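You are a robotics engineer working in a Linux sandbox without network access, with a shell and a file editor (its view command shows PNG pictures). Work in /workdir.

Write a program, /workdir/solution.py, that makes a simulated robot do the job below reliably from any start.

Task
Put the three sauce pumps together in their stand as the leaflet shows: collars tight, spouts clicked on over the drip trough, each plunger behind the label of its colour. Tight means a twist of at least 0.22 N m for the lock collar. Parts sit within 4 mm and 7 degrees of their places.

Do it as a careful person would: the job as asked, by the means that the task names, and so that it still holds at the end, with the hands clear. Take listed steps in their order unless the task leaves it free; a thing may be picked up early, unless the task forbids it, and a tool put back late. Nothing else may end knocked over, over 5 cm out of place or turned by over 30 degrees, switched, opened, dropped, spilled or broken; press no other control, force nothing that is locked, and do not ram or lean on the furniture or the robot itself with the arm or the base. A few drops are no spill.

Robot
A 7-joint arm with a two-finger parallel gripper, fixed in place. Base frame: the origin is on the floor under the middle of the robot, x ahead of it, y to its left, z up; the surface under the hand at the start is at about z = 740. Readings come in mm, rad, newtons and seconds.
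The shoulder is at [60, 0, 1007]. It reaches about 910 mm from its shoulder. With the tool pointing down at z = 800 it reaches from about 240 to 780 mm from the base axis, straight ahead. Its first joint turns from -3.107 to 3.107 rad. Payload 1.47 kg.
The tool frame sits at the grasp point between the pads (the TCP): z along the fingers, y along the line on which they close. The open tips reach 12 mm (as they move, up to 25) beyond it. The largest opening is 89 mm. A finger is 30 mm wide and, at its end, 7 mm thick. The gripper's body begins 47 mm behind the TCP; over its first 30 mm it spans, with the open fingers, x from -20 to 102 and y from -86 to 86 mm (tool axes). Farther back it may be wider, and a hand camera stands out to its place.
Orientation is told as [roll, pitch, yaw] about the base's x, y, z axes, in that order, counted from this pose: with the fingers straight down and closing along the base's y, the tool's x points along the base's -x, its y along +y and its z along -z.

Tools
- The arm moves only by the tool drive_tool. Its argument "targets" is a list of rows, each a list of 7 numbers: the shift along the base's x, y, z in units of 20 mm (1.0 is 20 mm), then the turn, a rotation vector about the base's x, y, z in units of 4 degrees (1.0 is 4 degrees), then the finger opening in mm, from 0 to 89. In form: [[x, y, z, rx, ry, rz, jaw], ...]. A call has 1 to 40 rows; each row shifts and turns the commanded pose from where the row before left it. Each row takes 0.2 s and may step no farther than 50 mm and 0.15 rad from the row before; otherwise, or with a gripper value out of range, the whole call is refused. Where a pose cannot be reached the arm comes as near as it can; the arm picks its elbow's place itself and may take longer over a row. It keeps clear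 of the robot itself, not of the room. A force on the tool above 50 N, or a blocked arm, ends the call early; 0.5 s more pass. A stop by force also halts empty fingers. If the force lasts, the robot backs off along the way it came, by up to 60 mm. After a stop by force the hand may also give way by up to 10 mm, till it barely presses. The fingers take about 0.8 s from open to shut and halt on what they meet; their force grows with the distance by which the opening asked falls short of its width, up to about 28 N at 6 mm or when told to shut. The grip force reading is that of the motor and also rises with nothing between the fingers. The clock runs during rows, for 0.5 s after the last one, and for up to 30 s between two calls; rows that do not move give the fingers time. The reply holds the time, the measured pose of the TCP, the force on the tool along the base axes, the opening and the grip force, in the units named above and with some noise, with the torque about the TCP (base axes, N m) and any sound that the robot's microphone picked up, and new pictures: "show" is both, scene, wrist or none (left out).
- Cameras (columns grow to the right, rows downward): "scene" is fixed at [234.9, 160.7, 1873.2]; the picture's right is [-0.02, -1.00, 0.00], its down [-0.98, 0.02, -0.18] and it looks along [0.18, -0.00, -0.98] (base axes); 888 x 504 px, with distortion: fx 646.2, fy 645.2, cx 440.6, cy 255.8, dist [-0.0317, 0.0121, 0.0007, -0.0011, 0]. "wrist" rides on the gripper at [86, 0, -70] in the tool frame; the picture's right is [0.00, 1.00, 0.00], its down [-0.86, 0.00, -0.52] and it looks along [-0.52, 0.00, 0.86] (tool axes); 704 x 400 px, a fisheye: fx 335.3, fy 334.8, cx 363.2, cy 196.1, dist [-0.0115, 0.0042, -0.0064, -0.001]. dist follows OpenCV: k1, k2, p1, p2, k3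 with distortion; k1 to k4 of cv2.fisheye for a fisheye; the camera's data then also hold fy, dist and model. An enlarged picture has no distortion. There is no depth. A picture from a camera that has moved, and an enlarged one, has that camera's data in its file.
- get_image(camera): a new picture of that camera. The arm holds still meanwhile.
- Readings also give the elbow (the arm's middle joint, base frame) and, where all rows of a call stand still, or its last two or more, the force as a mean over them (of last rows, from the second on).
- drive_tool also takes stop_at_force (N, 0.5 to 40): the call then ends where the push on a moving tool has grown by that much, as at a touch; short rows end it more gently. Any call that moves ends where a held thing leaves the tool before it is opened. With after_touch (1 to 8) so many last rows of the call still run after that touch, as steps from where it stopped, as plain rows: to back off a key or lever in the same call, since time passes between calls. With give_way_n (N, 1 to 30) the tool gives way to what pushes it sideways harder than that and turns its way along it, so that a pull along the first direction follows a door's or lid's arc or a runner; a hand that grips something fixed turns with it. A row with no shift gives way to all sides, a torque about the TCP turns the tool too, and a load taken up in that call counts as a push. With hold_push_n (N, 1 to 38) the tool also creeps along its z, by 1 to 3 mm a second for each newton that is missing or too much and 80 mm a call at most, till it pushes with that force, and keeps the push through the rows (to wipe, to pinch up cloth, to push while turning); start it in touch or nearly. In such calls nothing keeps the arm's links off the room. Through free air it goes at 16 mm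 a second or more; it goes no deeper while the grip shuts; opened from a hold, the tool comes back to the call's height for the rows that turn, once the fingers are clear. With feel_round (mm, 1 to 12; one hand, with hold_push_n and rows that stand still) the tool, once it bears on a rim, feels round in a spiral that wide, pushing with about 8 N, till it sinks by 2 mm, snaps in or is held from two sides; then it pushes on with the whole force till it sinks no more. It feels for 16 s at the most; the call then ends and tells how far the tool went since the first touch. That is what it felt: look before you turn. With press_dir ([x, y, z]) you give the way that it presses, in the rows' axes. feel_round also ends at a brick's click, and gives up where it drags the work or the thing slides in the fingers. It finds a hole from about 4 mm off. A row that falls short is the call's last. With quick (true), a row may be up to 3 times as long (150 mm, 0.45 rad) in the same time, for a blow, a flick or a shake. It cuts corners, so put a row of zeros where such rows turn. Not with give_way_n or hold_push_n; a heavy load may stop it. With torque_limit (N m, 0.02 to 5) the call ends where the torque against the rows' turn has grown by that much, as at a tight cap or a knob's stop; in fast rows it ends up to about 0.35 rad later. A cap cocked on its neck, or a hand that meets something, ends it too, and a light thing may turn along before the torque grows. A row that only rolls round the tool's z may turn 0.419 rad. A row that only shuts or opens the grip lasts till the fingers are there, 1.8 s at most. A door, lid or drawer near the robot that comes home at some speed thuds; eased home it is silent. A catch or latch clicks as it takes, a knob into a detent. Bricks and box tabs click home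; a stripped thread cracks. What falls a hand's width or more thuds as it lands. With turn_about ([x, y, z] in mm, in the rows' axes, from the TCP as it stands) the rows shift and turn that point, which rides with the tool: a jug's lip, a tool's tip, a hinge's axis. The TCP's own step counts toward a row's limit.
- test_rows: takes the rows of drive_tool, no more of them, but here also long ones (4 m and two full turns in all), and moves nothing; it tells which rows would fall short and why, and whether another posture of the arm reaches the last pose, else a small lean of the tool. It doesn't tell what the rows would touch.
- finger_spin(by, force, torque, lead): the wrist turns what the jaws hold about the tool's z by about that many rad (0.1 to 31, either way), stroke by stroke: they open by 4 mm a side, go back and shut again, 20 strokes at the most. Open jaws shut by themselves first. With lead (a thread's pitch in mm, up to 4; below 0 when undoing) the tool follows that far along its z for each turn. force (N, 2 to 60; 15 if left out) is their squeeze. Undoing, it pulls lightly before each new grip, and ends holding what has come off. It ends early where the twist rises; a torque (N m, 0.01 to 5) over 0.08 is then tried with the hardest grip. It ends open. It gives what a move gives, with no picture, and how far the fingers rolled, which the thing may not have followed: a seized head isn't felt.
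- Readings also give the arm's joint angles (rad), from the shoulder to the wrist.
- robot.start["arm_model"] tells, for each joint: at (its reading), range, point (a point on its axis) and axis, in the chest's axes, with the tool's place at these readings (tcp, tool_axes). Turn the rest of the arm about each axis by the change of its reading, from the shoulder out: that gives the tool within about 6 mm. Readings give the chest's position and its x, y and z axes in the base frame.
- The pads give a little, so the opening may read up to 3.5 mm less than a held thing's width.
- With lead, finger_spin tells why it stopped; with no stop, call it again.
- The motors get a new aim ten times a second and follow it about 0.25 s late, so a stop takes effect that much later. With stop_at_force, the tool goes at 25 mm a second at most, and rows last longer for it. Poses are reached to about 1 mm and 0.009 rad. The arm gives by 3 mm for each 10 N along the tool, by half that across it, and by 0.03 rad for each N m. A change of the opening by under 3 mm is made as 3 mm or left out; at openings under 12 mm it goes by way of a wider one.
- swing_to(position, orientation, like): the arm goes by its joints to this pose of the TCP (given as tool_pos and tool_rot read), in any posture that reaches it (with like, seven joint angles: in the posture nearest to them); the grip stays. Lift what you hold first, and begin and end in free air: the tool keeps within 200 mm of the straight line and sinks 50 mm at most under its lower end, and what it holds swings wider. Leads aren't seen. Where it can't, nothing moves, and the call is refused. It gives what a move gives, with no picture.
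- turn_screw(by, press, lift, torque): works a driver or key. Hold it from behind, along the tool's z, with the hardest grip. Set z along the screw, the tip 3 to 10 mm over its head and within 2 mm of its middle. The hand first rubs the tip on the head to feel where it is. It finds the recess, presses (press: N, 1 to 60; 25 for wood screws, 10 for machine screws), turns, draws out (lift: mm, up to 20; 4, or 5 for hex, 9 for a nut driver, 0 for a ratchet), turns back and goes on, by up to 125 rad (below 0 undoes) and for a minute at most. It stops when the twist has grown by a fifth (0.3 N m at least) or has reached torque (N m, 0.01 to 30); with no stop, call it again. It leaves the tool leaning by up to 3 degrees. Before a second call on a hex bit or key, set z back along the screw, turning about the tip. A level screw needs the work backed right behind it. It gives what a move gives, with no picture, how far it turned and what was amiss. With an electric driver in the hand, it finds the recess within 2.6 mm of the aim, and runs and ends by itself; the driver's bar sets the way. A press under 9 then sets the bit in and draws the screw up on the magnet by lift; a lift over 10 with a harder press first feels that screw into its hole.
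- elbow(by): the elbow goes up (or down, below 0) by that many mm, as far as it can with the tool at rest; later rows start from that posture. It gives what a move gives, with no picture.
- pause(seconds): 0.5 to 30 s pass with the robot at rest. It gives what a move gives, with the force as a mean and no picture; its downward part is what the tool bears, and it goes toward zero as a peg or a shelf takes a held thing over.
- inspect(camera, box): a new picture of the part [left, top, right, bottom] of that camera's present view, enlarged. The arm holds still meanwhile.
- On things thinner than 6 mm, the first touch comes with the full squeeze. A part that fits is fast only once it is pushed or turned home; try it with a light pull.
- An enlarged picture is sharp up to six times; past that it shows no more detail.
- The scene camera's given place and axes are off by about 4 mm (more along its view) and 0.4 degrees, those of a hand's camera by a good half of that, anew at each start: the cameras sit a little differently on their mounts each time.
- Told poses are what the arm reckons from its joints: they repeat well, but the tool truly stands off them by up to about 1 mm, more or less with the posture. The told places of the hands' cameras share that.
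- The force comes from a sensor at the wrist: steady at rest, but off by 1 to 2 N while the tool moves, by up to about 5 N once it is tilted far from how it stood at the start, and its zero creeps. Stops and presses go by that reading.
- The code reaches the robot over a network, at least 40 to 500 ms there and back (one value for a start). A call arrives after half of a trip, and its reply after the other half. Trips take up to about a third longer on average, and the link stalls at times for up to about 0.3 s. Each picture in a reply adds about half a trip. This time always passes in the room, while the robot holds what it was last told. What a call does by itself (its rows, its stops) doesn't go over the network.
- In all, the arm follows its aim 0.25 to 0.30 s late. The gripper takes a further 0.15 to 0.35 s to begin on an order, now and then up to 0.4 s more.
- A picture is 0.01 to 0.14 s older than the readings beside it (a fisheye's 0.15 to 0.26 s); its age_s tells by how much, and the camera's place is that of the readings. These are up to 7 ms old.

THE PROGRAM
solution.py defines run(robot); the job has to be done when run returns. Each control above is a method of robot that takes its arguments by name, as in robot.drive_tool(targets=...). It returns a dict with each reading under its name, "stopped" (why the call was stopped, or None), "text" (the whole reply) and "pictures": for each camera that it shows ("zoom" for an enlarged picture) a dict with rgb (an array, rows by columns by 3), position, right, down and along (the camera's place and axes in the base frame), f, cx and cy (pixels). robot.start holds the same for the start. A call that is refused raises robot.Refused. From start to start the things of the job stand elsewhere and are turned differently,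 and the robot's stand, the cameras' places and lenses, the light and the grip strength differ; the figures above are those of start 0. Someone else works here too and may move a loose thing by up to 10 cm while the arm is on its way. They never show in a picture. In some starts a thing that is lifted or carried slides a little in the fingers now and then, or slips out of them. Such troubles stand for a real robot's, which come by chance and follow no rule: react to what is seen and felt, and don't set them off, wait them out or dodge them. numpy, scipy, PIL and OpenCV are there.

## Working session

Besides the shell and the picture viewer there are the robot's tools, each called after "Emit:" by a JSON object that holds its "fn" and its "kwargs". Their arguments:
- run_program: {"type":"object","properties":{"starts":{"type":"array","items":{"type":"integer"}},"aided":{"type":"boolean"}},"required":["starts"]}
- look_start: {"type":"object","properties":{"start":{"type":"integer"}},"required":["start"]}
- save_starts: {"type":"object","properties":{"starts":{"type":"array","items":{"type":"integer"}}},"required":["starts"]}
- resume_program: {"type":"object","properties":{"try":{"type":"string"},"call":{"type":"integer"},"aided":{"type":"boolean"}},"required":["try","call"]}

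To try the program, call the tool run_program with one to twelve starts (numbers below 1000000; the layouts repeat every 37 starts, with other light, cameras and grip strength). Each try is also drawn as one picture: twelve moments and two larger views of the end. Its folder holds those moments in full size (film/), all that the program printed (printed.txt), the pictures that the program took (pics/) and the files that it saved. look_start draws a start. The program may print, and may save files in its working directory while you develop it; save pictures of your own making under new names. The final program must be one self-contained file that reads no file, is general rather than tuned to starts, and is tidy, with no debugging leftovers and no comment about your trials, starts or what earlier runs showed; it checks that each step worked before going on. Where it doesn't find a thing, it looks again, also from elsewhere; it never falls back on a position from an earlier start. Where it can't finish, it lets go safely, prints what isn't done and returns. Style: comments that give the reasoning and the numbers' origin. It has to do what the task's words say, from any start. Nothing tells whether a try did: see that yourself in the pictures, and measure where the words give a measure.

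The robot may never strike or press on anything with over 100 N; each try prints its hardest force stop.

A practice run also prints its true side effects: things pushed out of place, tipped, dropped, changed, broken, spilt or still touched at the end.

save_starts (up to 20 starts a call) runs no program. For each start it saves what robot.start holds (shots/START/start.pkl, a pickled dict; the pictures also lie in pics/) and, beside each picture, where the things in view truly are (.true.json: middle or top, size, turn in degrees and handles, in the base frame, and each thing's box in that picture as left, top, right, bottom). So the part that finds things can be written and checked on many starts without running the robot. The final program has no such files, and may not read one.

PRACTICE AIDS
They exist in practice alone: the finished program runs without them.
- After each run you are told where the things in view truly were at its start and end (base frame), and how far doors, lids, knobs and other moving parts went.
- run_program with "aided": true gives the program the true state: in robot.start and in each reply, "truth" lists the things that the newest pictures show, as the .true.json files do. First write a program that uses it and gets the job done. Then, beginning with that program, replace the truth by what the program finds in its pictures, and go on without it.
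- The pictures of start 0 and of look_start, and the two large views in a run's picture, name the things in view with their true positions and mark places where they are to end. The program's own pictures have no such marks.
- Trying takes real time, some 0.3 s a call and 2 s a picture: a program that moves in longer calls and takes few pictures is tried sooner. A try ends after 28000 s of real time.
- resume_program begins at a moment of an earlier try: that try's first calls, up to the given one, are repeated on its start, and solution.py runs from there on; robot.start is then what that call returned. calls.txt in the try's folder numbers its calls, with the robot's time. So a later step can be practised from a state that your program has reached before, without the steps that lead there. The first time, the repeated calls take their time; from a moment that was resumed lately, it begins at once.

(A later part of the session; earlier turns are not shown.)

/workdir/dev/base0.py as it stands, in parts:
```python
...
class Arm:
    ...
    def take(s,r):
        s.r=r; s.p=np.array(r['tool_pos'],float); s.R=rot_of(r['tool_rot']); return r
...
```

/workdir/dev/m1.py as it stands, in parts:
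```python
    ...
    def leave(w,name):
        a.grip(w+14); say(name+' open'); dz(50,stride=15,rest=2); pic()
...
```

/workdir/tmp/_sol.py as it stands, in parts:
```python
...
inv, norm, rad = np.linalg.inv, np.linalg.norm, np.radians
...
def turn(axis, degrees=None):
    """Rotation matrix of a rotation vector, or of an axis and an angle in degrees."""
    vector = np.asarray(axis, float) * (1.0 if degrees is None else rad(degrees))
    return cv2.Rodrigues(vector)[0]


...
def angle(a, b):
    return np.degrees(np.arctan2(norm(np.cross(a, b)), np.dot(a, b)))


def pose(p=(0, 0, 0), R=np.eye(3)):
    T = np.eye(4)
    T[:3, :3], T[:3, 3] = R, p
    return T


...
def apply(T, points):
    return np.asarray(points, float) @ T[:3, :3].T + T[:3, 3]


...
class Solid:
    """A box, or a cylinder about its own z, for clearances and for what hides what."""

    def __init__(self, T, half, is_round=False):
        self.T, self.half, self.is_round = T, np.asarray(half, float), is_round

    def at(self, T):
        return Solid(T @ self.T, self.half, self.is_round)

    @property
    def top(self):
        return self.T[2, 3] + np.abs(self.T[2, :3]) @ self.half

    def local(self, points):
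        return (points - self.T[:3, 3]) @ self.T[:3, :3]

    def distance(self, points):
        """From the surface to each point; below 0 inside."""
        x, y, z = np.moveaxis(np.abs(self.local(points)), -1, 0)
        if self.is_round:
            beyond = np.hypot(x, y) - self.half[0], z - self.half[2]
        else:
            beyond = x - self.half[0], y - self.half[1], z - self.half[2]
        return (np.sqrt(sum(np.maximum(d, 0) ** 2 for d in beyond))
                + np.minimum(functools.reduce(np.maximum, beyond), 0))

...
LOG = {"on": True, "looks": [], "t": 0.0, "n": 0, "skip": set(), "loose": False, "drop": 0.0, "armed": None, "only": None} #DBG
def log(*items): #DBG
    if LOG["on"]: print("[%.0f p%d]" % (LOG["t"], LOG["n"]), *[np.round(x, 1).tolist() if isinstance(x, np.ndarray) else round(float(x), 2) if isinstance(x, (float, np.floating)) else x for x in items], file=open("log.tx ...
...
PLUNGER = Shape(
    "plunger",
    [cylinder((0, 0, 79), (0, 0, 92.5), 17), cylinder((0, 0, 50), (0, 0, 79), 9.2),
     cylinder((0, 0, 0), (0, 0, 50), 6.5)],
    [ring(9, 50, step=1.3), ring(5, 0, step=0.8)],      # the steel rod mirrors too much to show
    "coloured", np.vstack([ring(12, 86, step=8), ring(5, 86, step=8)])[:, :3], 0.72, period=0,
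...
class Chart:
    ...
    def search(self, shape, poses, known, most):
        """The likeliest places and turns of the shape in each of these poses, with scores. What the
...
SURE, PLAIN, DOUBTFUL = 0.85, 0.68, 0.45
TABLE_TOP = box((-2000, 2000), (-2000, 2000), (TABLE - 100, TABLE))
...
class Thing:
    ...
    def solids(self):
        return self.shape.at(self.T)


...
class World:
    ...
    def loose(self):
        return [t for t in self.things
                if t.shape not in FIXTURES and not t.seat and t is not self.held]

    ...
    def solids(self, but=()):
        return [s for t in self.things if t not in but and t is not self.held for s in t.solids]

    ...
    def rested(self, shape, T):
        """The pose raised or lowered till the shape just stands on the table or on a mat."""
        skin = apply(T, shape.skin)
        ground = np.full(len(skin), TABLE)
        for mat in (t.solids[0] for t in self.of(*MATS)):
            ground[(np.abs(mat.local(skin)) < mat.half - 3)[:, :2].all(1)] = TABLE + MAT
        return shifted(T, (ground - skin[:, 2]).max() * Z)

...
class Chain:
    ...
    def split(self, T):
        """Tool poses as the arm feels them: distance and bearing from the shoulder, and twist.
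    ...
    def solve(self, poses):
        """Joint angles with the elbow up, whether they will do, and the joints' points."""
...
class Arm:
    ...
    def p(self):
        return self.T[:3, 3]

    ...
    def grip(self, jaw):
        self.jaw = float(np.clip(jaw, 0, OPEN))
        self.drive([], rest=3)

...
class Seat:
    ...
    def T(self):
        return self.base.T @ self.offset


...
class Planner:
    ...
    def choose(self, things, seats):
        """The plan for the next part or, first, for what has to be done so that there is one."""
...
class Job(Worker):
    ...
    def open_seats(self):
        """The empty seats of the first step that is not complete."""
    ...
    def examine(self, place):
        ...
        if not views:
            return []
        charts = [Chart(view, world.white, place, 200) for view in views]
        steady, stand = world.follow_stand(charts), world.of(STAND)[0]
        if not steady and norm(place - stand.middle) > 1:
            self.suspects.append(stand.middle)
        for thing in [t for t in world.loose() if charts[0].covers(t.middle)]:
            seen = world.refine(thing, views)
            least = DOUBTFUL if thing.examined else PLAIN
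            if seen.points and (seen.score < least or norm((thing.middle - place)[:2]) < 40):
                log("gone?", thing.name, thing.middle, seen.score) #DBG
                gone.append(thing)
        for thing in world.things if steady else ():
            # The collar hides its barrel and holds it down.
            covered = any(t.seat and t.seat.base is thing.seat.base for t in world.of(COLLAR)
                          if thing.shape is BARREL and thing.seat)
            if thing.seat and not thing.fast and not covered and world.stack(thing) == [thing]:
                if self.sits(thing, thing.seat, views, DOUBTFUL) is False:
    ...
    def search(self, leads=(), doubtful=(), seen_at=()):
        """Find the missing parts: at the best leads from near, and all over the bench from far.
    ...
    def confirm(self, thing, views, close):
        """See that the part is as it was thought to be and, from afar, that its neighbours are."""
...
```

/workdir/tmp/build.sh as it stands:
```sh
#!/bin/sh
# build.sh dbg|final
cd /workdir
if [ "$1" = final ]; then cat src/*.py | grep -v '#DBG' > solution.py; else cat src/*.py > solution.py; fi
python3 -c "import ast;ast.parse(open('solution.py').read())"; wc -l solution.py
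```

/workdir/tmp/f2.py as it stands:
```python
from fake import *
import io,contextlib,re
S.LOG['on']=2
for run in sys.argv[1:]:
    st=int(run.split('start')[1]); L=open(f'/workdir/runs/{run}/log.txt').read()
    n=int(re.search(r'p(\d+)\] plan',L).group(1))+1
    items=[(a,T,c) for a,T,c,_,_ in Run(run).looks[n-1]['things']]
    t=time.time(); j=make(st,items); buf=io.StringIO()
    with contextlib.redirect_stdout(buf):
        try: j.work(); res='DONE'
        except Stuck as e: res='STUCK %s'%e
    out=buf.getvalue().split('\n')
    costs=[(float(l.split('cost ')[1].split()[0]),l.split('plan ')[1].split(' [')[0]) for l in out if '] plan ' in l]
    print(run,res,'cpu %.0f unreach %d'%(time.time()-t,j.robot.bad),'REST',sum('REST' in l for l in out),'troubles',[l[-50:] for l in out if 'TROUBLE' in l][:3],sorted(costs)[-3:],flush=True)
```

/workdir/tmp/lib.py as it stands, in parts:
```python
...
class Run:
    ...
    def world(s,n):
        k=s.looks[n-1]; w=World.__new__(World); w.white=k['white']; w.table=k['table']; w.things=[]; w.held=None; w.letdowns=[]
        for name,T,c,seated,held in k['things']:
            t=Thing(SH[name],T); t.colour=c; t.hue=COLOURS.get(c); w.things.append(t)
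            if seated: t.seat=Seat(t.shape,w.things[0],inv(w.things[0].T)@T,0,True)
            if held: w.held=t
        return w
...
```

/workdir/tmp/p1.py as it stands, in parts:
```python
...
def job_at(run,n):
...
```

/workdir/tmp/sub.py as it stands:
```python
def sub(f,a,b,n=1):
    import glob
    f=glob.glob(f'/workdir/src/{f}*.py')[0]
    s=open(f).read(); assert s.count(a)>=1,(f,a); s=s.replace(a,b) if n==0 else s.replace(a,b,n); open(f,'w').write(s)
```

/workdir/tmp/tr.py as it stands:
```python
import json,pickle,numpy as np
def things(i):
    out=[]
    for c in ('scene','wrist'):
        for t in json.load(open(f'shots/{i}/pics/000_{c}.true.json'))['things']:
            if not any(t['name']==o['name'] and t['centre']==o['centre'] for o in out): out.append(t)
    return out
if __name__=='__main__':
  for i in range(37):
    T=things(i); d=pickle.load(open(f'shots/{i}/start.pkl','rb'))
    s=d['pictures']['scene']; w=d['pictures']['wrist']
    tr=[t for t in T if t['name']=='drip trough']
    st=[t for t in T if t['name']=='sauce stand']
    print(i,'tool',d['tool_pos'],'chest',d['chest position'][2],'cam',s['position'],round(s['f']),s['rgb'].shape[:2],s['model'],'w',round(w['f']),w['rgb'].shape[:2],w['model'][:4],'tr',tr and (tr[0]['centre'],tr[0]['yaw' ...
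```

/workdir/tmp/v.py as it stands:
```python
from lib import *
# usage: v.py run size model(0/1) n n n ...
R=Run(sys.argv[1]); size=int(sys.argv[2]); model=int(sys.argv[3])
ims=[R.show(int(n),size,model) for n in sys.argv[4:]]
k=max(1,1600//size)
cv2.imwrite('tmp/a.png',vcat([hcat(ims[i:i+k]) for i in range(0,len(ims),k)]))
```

```bash
cd /workdir; python3 - <<'E'
import re,glob,collections
rows=[]
for f in sorted(glob.glob('runs/01[89]_start*/log.txt')):
    L=[l for l in open(f) if '  arm' not in l and 'route faults' not in l]
    for i,l in enumerate(L):
        if '] plan ' in l:
            r=[]
            for m in L[i+1:i+4]:
                mm=re.search(r'refined (?:red |yellow |brown )?([a-z ]+) ([\d.]+) ',m)
                if mm: r.append(float(mm.group(2))); name=mm.group(1)
                else: break
            if r: rows.append((f[5:17],name,r,m.split('] ')[1][:50].strip() if 'TROUBLE' in m else ''))
by=collections.defaultdict(list)
for f,n,r,t in rows:
    by[n].append(r[0])
    if t or min(r)<0.7 or (len(r)>1 and r[1]/r[0]<0.8 if r[0] else 0): print(f,n,r,t)
import numpy as np
for n,v in by.items(): print(n,len(v),np.percentile(v,[0,5,25,50]).round(2))
E
```

```text
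018_start163 lid [1.03, 1.03] TROUBLE the fingers stopped 7 mm short of the lid
018_start169 jar [1.03, 1.11] TROUBLE the fingers stopped 4 mm short of the jar
018_start169 jar [1.25, 1.18] TROUBLE the fingers stopped 4 mm short of the jar
018_start169 jar [1.27, 1.22] TROUBLE the fingers stopped 4 mm short of the jar
018_start169 jar [1.21, 1.2] TROUBLE the fingers stopped 4 mm short of the jar
019_start176 drip trough [0.67] TROUBLE the drip trough is not as it was seen befo
019_start176 barrel [0.92] TROUBLE the barrel is not where it was
019_start176 barrel [0.65] TROUBLE the barrel is not as it was seen before
019_start178 drip trough [0.81, 0.44] TROUBLE the drip trough is not as it was seen befo
019_start180 jar [1.21, 0.54] TROUBLE the jar is not as it was seen before
019_start181 plunger [0.01] TROUBLE the plunger is not as it was seen before
019_start183 barrel [0.68, 0.83] 
019_start184 drip trough [0.68, 0.74] 
019_start188 drip trough [0.67] TROUBLE the drip trough is not as it was seen befo
019_start188 drip trough [0.68, 0.71] 
019_start188 spout [0.65, 0.69] 
019_start196 jar [1.29, 0.52] TROUBLE the jar is not as it was seen before
019_start196 plunger [0.19] TROUBLE the brown plunger is not as it was seen be
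019_start196 plunger [0.0, 0.0] TROUBLE the plunger is not as it was seen before
019_start196 plunger [0.97, 0.67] 
drip trough 28 [0.67 0.67 0.72 0.78]
jar 84 [0.99 1.03 1.17 1.23]
lid 76 [0.74 0.89 0.98 1.01]
barrel 80 [0.65 0.82 0.92 0.96]
collar 74 [0.84 0.93 0.98 1.01]
spout 78 [0.65 0.94 1.02 1.06]
plunger 83 [0.   0.86 1.17 1.28]
```

```bash
cd /workdir/tmp; cat > e5.py <<'E'
from sub import sub
sub('50_','''    def solve(self, poses):
        """Joint angles with the elbow up, whether they will do, and the joints' points."""''','''    def solve(self, poses, spare=0.1):
        """Joint angles with the elbow up, whether they will do with so much (rad) to spare for
        corrections, and the joints' points."""''')
sub('50_','''        # The margins leave room for corrections. The elbow is straight at about 0.4 rad and swings
        # aside near its fold, and the wrist whirls round where it is straight, at 0 rad.
        fine = (norm(error, axis=1) < 1.5) & (q[:, 3] > 0.65) & (q[:, 3] < 2.85) & (q[:, 5] > 0.2)
        fine &= ((q > self.range[:, 0] + 0.15) & (q < self.range[:, 1] - 0.15)).all(1)
        return q, fine, points
''','''        # The elbow is straight at about 0.4 rad and swings aside near its fold, and the wrist
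        # whirls round where it is straight, at 0 rad.
        low, high = self.range.T + [[0.05], [-0.05]]
        low[3], high[3], low[5] = 0.55, min(high[3], 2.95), 0.1
        fine = (norm(error, axis=1) < 1.5) & ((q > low + spare) & (q < high - spare)).all(1)
        return q, fine, points
''')
sub('55_','''    The fingers need this much room."""

    def __init__(self, chain, grips, poses, solids, room):
        self.grips, self.solids, self.room, self.found = grips, solids + [TABLE_TOP], room, {}
''','''    With the part in the hand, the margins for the joints and the fingers may be used up."""

    def __init__(self, chain, grips, poses, solids, in_hand):
        self.grips, self.solids, self.found = grips, solids + [TABLE_TOP], {}
        self.room, spare = (-1.0, 0.04) if in_hand else (1.2, 0.1)
''')
sub('55_','chain.solve(np.vstack([tools, highs]))','chain.solve(np.vstack([tools, highs]), spare)')
sub('55_','keep=None, room=1.2, but=()):','keep=None, in_hand=False, but=()):')
sub('55_','self.world.solids([thing, *but]), room)','self.world.solids([thing, *but]), in_hand)')
sub('70_','plan.leave, room=-1.0)','plan.leave, in_hand=True)')
sub('70_','''    def confirm(self, thing, views, close):
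        """See that the part is as it was thought to be and, from afar, that its neighbours are."""''','''    def confirm(self, thing, views, close, least):
        """See that the part is as it was thought to be and, from afar, that its neighbours are.
        Gives the part's score."""''')
sub('70_','seen.score < (DOUBTFUL if thing.examined else PLAIN):\n            world.letdowns','seen.score < least:\n            world.letdowns')
sub('70_','''is not where it was", other.middle)
''','''is not where it was", other.middle)
        return seen.score
''')
sub('70_','''        arm, thing, views = self.arm, plan.thing, []
        try:''','''        arm, thing, views = self.arm, plan.thing, []
        least = DOUBTFUL if thing.examined else (DOUBTFUL + PLAIN) / 2
        try:''')
sub('70_','''                self.confirm(thing, views, close)
''','''                # A part that is moved between the two looks keeps about half of its score.
                least = max(least, 0.7 * self.confirm(thing, views, close, least))
''')
E
python3 e5.py; python3 -c "
from p1 import *
j=job_at('019_start180',22); print(j.arm.chain.range)"; grep -n "room=" *.py | grep -v "^_\|^e[0-9]" | head; cd ..; python3 tmp/v.py 019_start188 530 0 12 13 14 22 23 24
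```

```text
[[-3.05  3.05]
 [-2.02  2.06]
 [-3.05  3.05]
 [-0.05  3.16]
 [-3.05  3.05]
 [-1.66  3.11]
 [-3.05  3.05]]
fake.py:10:        s.chain=Chain(s.start); s.T=pose(s.start['tool_pos'],DOWN); s.w=89.; s.t=0; s.job=None; s.block=None; s.floor=None; s.bad=0; s.minroom=1e3
p3.py:10:    st=P.stances(held,seat.T,[g],room=-1.0); print(d,st.costs,st.best(0)[0])
```

View /workdir/tmp/a.png

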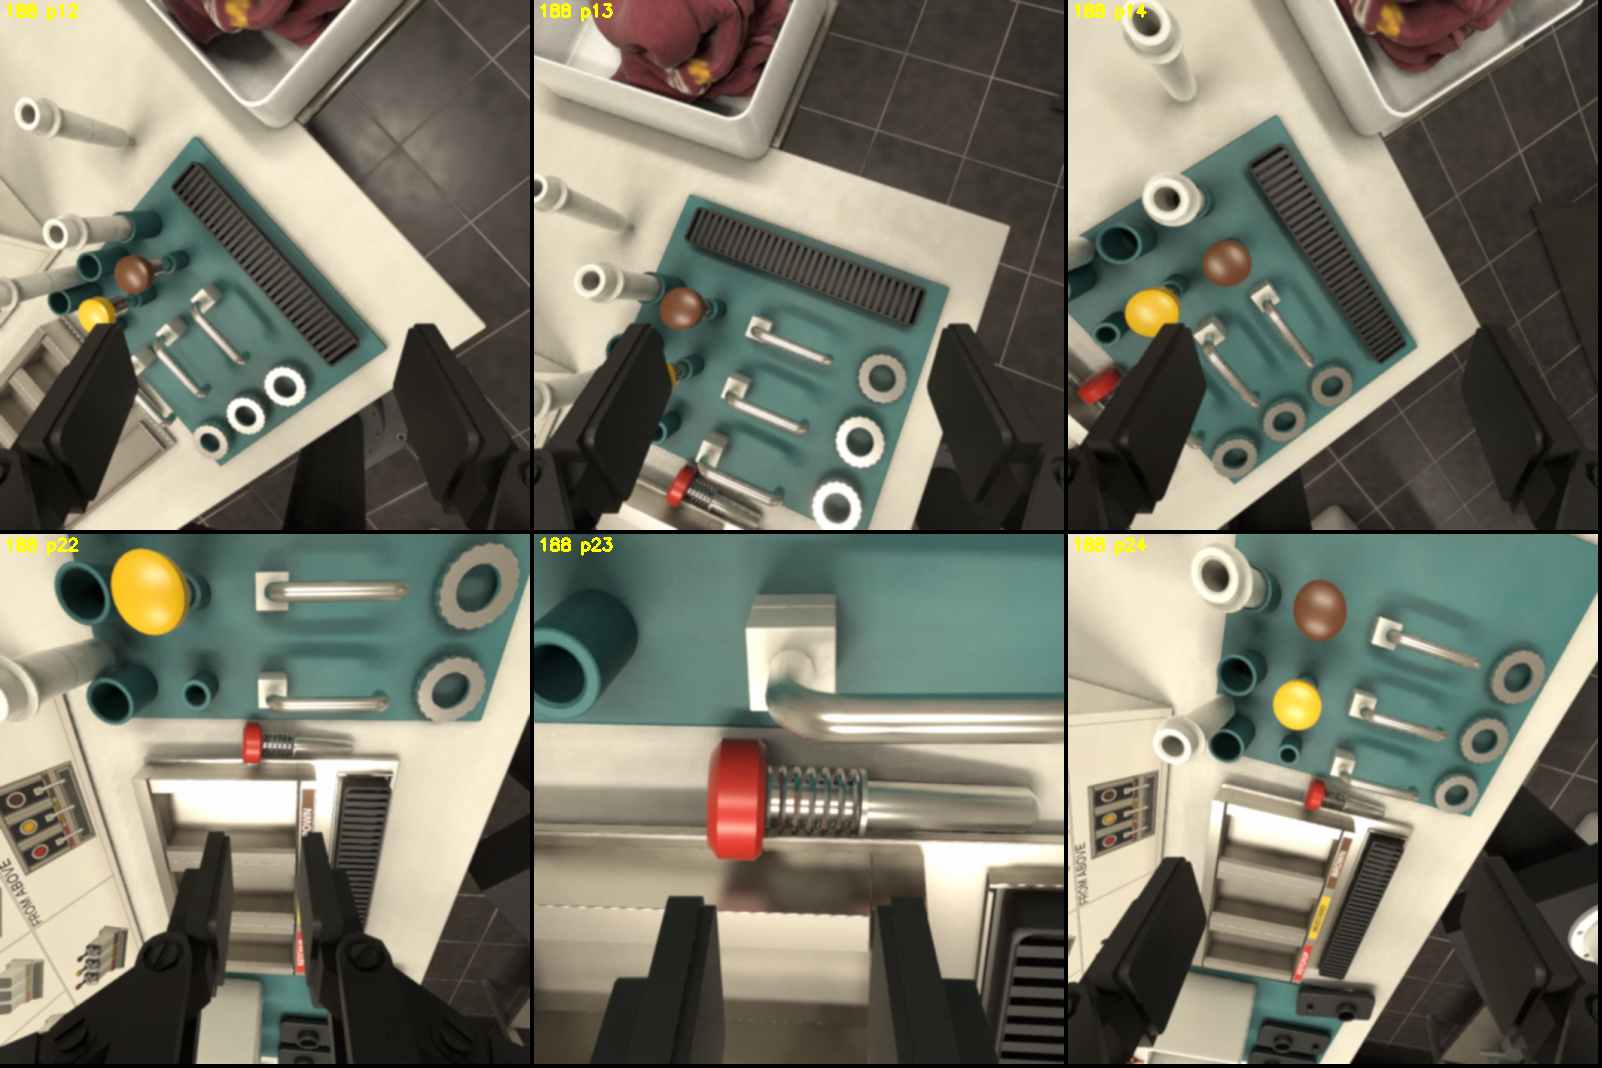

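```bash
cd /workdir/tmp; cat > e6.py <<'E'
from sub import sub
sub('40_','''    @property
    def middle(self):
        return apply(self.T, self.shape.middle)
''','''    @property
    def least(self):
        """The score under which its pose is given up; lower once no better one has been found."""
        return DOUBTFUL if self.examined else (DOUBTFUL + PLAIN) / 2

    @property
    def middle(self):
        return apply(self.T, self.shape.middle)
''')
sub('70_','''            least = DOUBTFUL if thing.examined else PLAIN
            if seen.points and (seen.score < least or''','''            if seen.points and (seen.score < thing.least or''')
sub('70_','''        arm, thing, views = self.arm, plan.thing, []
        least = DOUBTFUL if thing.examined else (DOUBTFUL + PLAIN) / 2
''','''        arm, thing, views, least = self.arm, plan.thing, [], plan.thing.least
''')
E
python3 e6.py; cat > p4.py <<'E'
from p1 import *
S.LOG['on']=None
j=job_at('019_start196',101); W=j.world; P=j.planner
th=[t for t in W.loose() if t.shape is PLUNGER][0]
for xy in ((571,246),(520,120),(100,600),(700,300)):
    th.T=W.rested(PLUNGER,pose((*xy,800),turn(Y,180))); th.moves=0
    for k in range(4):
        try: p=P.choose([th],j.open_seats())
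        except Trouble as e: print(xy,e); break
        print(xy,p.thing.name,p.seat.final,'cost %.1f'%p.cost,'lean',round(angle(p.take[:3,2],-Z)),round(angle(p.leave[:3,2],-Z)),'tilt',round(angle(p.seat.T[:3,2],Z)),p.seat.T[:3,3].round(),p.grip.width)
        if p.seat.final: break
        th.T=p.seat.T; th.moves+=1
E
python3 p4.py & timeout 400 python3 f2.py 019_start188 019_start196 019_start180; wait
```

```text
(571, 246) brown plunger False cost 10.5 lean 45 53 tilt 82 [ 40. 461. 756.] 13
(571, 246) brown plunger True cost 8.5 lean 37 45 tilt 0 [406. 376. 847.] 34
(520, 120) brown plunger False cost 10.4 lean 60 38 tilt 82 [104. 525. 755.] 18.5
(520, 120) brown plunger True cost 7.4 lean 52 30 tilt 0 [406. 376. 847.] 34
(100, 600) brown plunger False cost 10.2 lean 60 38 tilt 82 [104. 525. 755.] 18.5
(100, 600) brown plunger True cost 7.4 lean 52 30 tilt 0 [406. 376. 847.] 34
(700, 300) brown plunger False cost 10.6 lean 45 53 tilt 82 [ 40. 461. 756.] 13
(700, 300) brown plunger True cost 8.5 lean 37 45 tilt 0 [406. 376. 847.] 34
019_start188 DONE cpu 40 unreach 0 REST 1 troubles [] [(4.29, 'spout'), (5.48, 'lid'), (7.52, 'red plunger')]
019_start196 DONE cpu 35 unreach 1 REST 0 troubles [] [(6.35, 'jar'), (6.78, 'spout'), (11.64, 'brown plunger')]
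019_start180 DONE cpu 34 unreach 0 REST 0 troubles [] [(4.12, 'lid'), (4.17, 'lid'), (4.94, 'jar')]
```

```bash
cd /workdir/tmp; cat fake.py f2.py
```

```text
"""dry run: kinematics only, perfect vision on a stored world"""
from lib import *
import time,copy
from tr import things
NAMES={'sauce jar':JAR,'pump lid':LID,'pump barrel':BARREL,'drip trough':TROUGH,'lock collar':COLLAR,'pump spout':SPOUT}
class Fake:
    class Refused(Exception): pass
    def __init__(s,st):
        s.start=pickle.load(open(f'/workdir/shots/{st%37}/start.pkl','rb')); s.start.pop('truth',None)
        s.chain=Chain(s.start); s.T=pose(s.start['tool_pos'],DOWN); s.w=89.; s.t=0; s.job=None; s.block=None; s.floor=None; s.bad=0; s.minroom=1e3
    def reply(s,stopped=None,**k):
        q,fine,pts=s.chain.solve([s.T])
        return {'t':s.t,'tool_pos':s.T[:3,3].tolist(),'tool_rot':Rotation.from_matrix(s.T[:3,:3]@DOWN).as_euler('xyz').tolist(),'grip_width':s.w,'force':[0,0,0],'joint angles':q[0].tolist(),'elbow':pts[0,3].tolist(),'stopped':stopped,'text':k.pop('text',''),**k}
    def drive_tool(s,targets,**k):
        assert 1<=len(targets)<=40; P=[]; stopped=None; text=''
        for r in targets:
            r=np.array(r); assert norm(r[:3]*20)<=50 and norm(rad(r[3:6]*4))<=.15 and 0<=r[6]<=89,r
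            s.T=pose(s.T[:3,3]+r[:3]*20,turn(rad(r[3:6]*4))@s.T[:3,:3]); s.t+=max(.2,norm(r[:3]*20)/25 if 'stop_at_force' in k else 0); P.append(s.T)
            s.w=max(r[6],s.block or 0)
            if s.floor is not None and s.T[2,3]<s.floor and 'stop_at_force' in k: s.T[2,3]=s.floor; stopped='touch'; text='heard: snap'; break
        q,fine,_=s.chain.solve(P)
        if not fine.all(): s.bad+=1; log('   UNREACH',s.T[:3,3],q[~fine][0])
        s.t+=1; return s.reply(stopped,text=text)
    def elbow(s,by): return s.reply()
    def finger_spin(s,**k): s.t+=60; return s.reply('the twist at the wrist rose to the torque asked for',**{'fingers rolled':12.6})
def world_things(st):
    f=[p for p in glob.glob('/workdir/tmp/world_0*.pkl') if int(p.split('start')[1][:-4])==st][0]
    return pickle.load(open(f,'rb'))
def make(st,items=None):
    R=Fake(st); j=Job(R); R.job=j; W=j.world
    for n,T,c in items or world_things(st):
        t=Thing(SH[n],T); t.colour=c; W.things.append(t)
    j.labels=['red','yellow','brown']; j.planner=Planner(j.arm.chain,W)
    class V:
        hand=[]
    j.look=lambda *a:V()
    W.judge=lambda shape,T,*a,**k:Sighting(shape,T,1.0,100)
    W.refine=lambda thing,views:Sighting(thing.shape,thing.T,1.0,100)
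    j.see_load=lambda v:True
    def examine(place): j.look_at(place); return []
    j.examine=examine
    reach=j.reach
    def reach2(stance,jaw,thing): reach(stance,jaw,thing); R.block=j._w
    j.reach=reach2
    rev=j.planner.revise
    def rev2(plan): p=rev(plan); j._w=p.grip.width; return p
    j.planner.revise=rev2
    lower=j.lower
    def lower2(stance,seat,feel): R.floor=stance[2,3]; return lower(stance,seat,feel)
    j.lower=lower2
    let=j.let_go
    def let2(jaw): R.floor=R.block=None; let(jaw)
    j.let_go=let2
    def search(*a,**k): pass
    j.search=search
    return j
if __name__=='__main__':
    S.LOG['on']=2
    for st in sys.argv[1:]:
        print('=====',st); t=time.time(); j=make(int(st))
        try: j.work(); print('DONE')
        except Stuck as e: print('STUCK',e)
        print('cpu %.0f robot %.0f unreach %d'%(time.time()-t,j.robot.t,j.robot.bad))
from fake import *
import io,contextlib,re
S.LOG['on']=2
for run in sys.argv[1:]:
    st=int(run.split('start')[1]); L=open(f'/workdir/runs/{run}/log.txt').read()
    n=int(re.search(r'p(\d+)\] plan',L).group(1))+1
    items=[(a,T,c) for a,T,c,_,_ in Run(run).looks[n-1]['things']]
    t=time.time(); j=make(st,items); buf=io.StringIO()
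    with contextlib.redirect_stdout(buf):
        try: j.work(); res='DONE'
        except Stuck as e: res='STUCK %s'%e
    out=buf.getvalue().split('\n')
    costs=[(float(l.split('cost ')[1].split()[0]),l.split('plan ')[1].split(' [')[0]) for l in out if '] plan ' in l]
    print(run,res,'cpu %.0f unreach %d'%(time.time()-t,j.robot.bad),'REST',sum('REST' in l for l in out),'troubles',[l[-50:] for l in out if 'TROUBLE' in l][:3],sorted(costs)[-3:],flush=True)
```

```bash
cd /workdir/tmp; sed 's/^    costs=.*/    k=[i for i,l in enumerate(out) if "UNREACH" in l]\n    for i in k: print("\\n".join(x[:170] for x in out[max(i-2,0):i+2]))\n&/' f2.py > f3.py; python3 f3.py 019_start196; ./build.sh dbg
```

```text
[0 p0] plan drip trough [576.5, 104.7, 757.4] final [248.2, 325.0, 748.0] 0.05 cost 4.74 w 40 54.0 lean 15 15 twist 33 80
[0 p0]   route faults 4 25
[0 p0]    UNREACH [589.9, 118.0, 922.1] [0.1, -0.2, 0.0, 2.0, -0.0, 1.3, -3.0]
[6 p0] refined drip trough 1.0 [576.5, 104.7, 757.4] [0.0, 0.0, 0.0] 0.19
019_start196 DONE cpu 38 unreach 1 REST 0 troubles [] [(6.35, 'jar'), (6.78, 'spout'), (11.64, 'brown plunger')]
2460 solution.py
```

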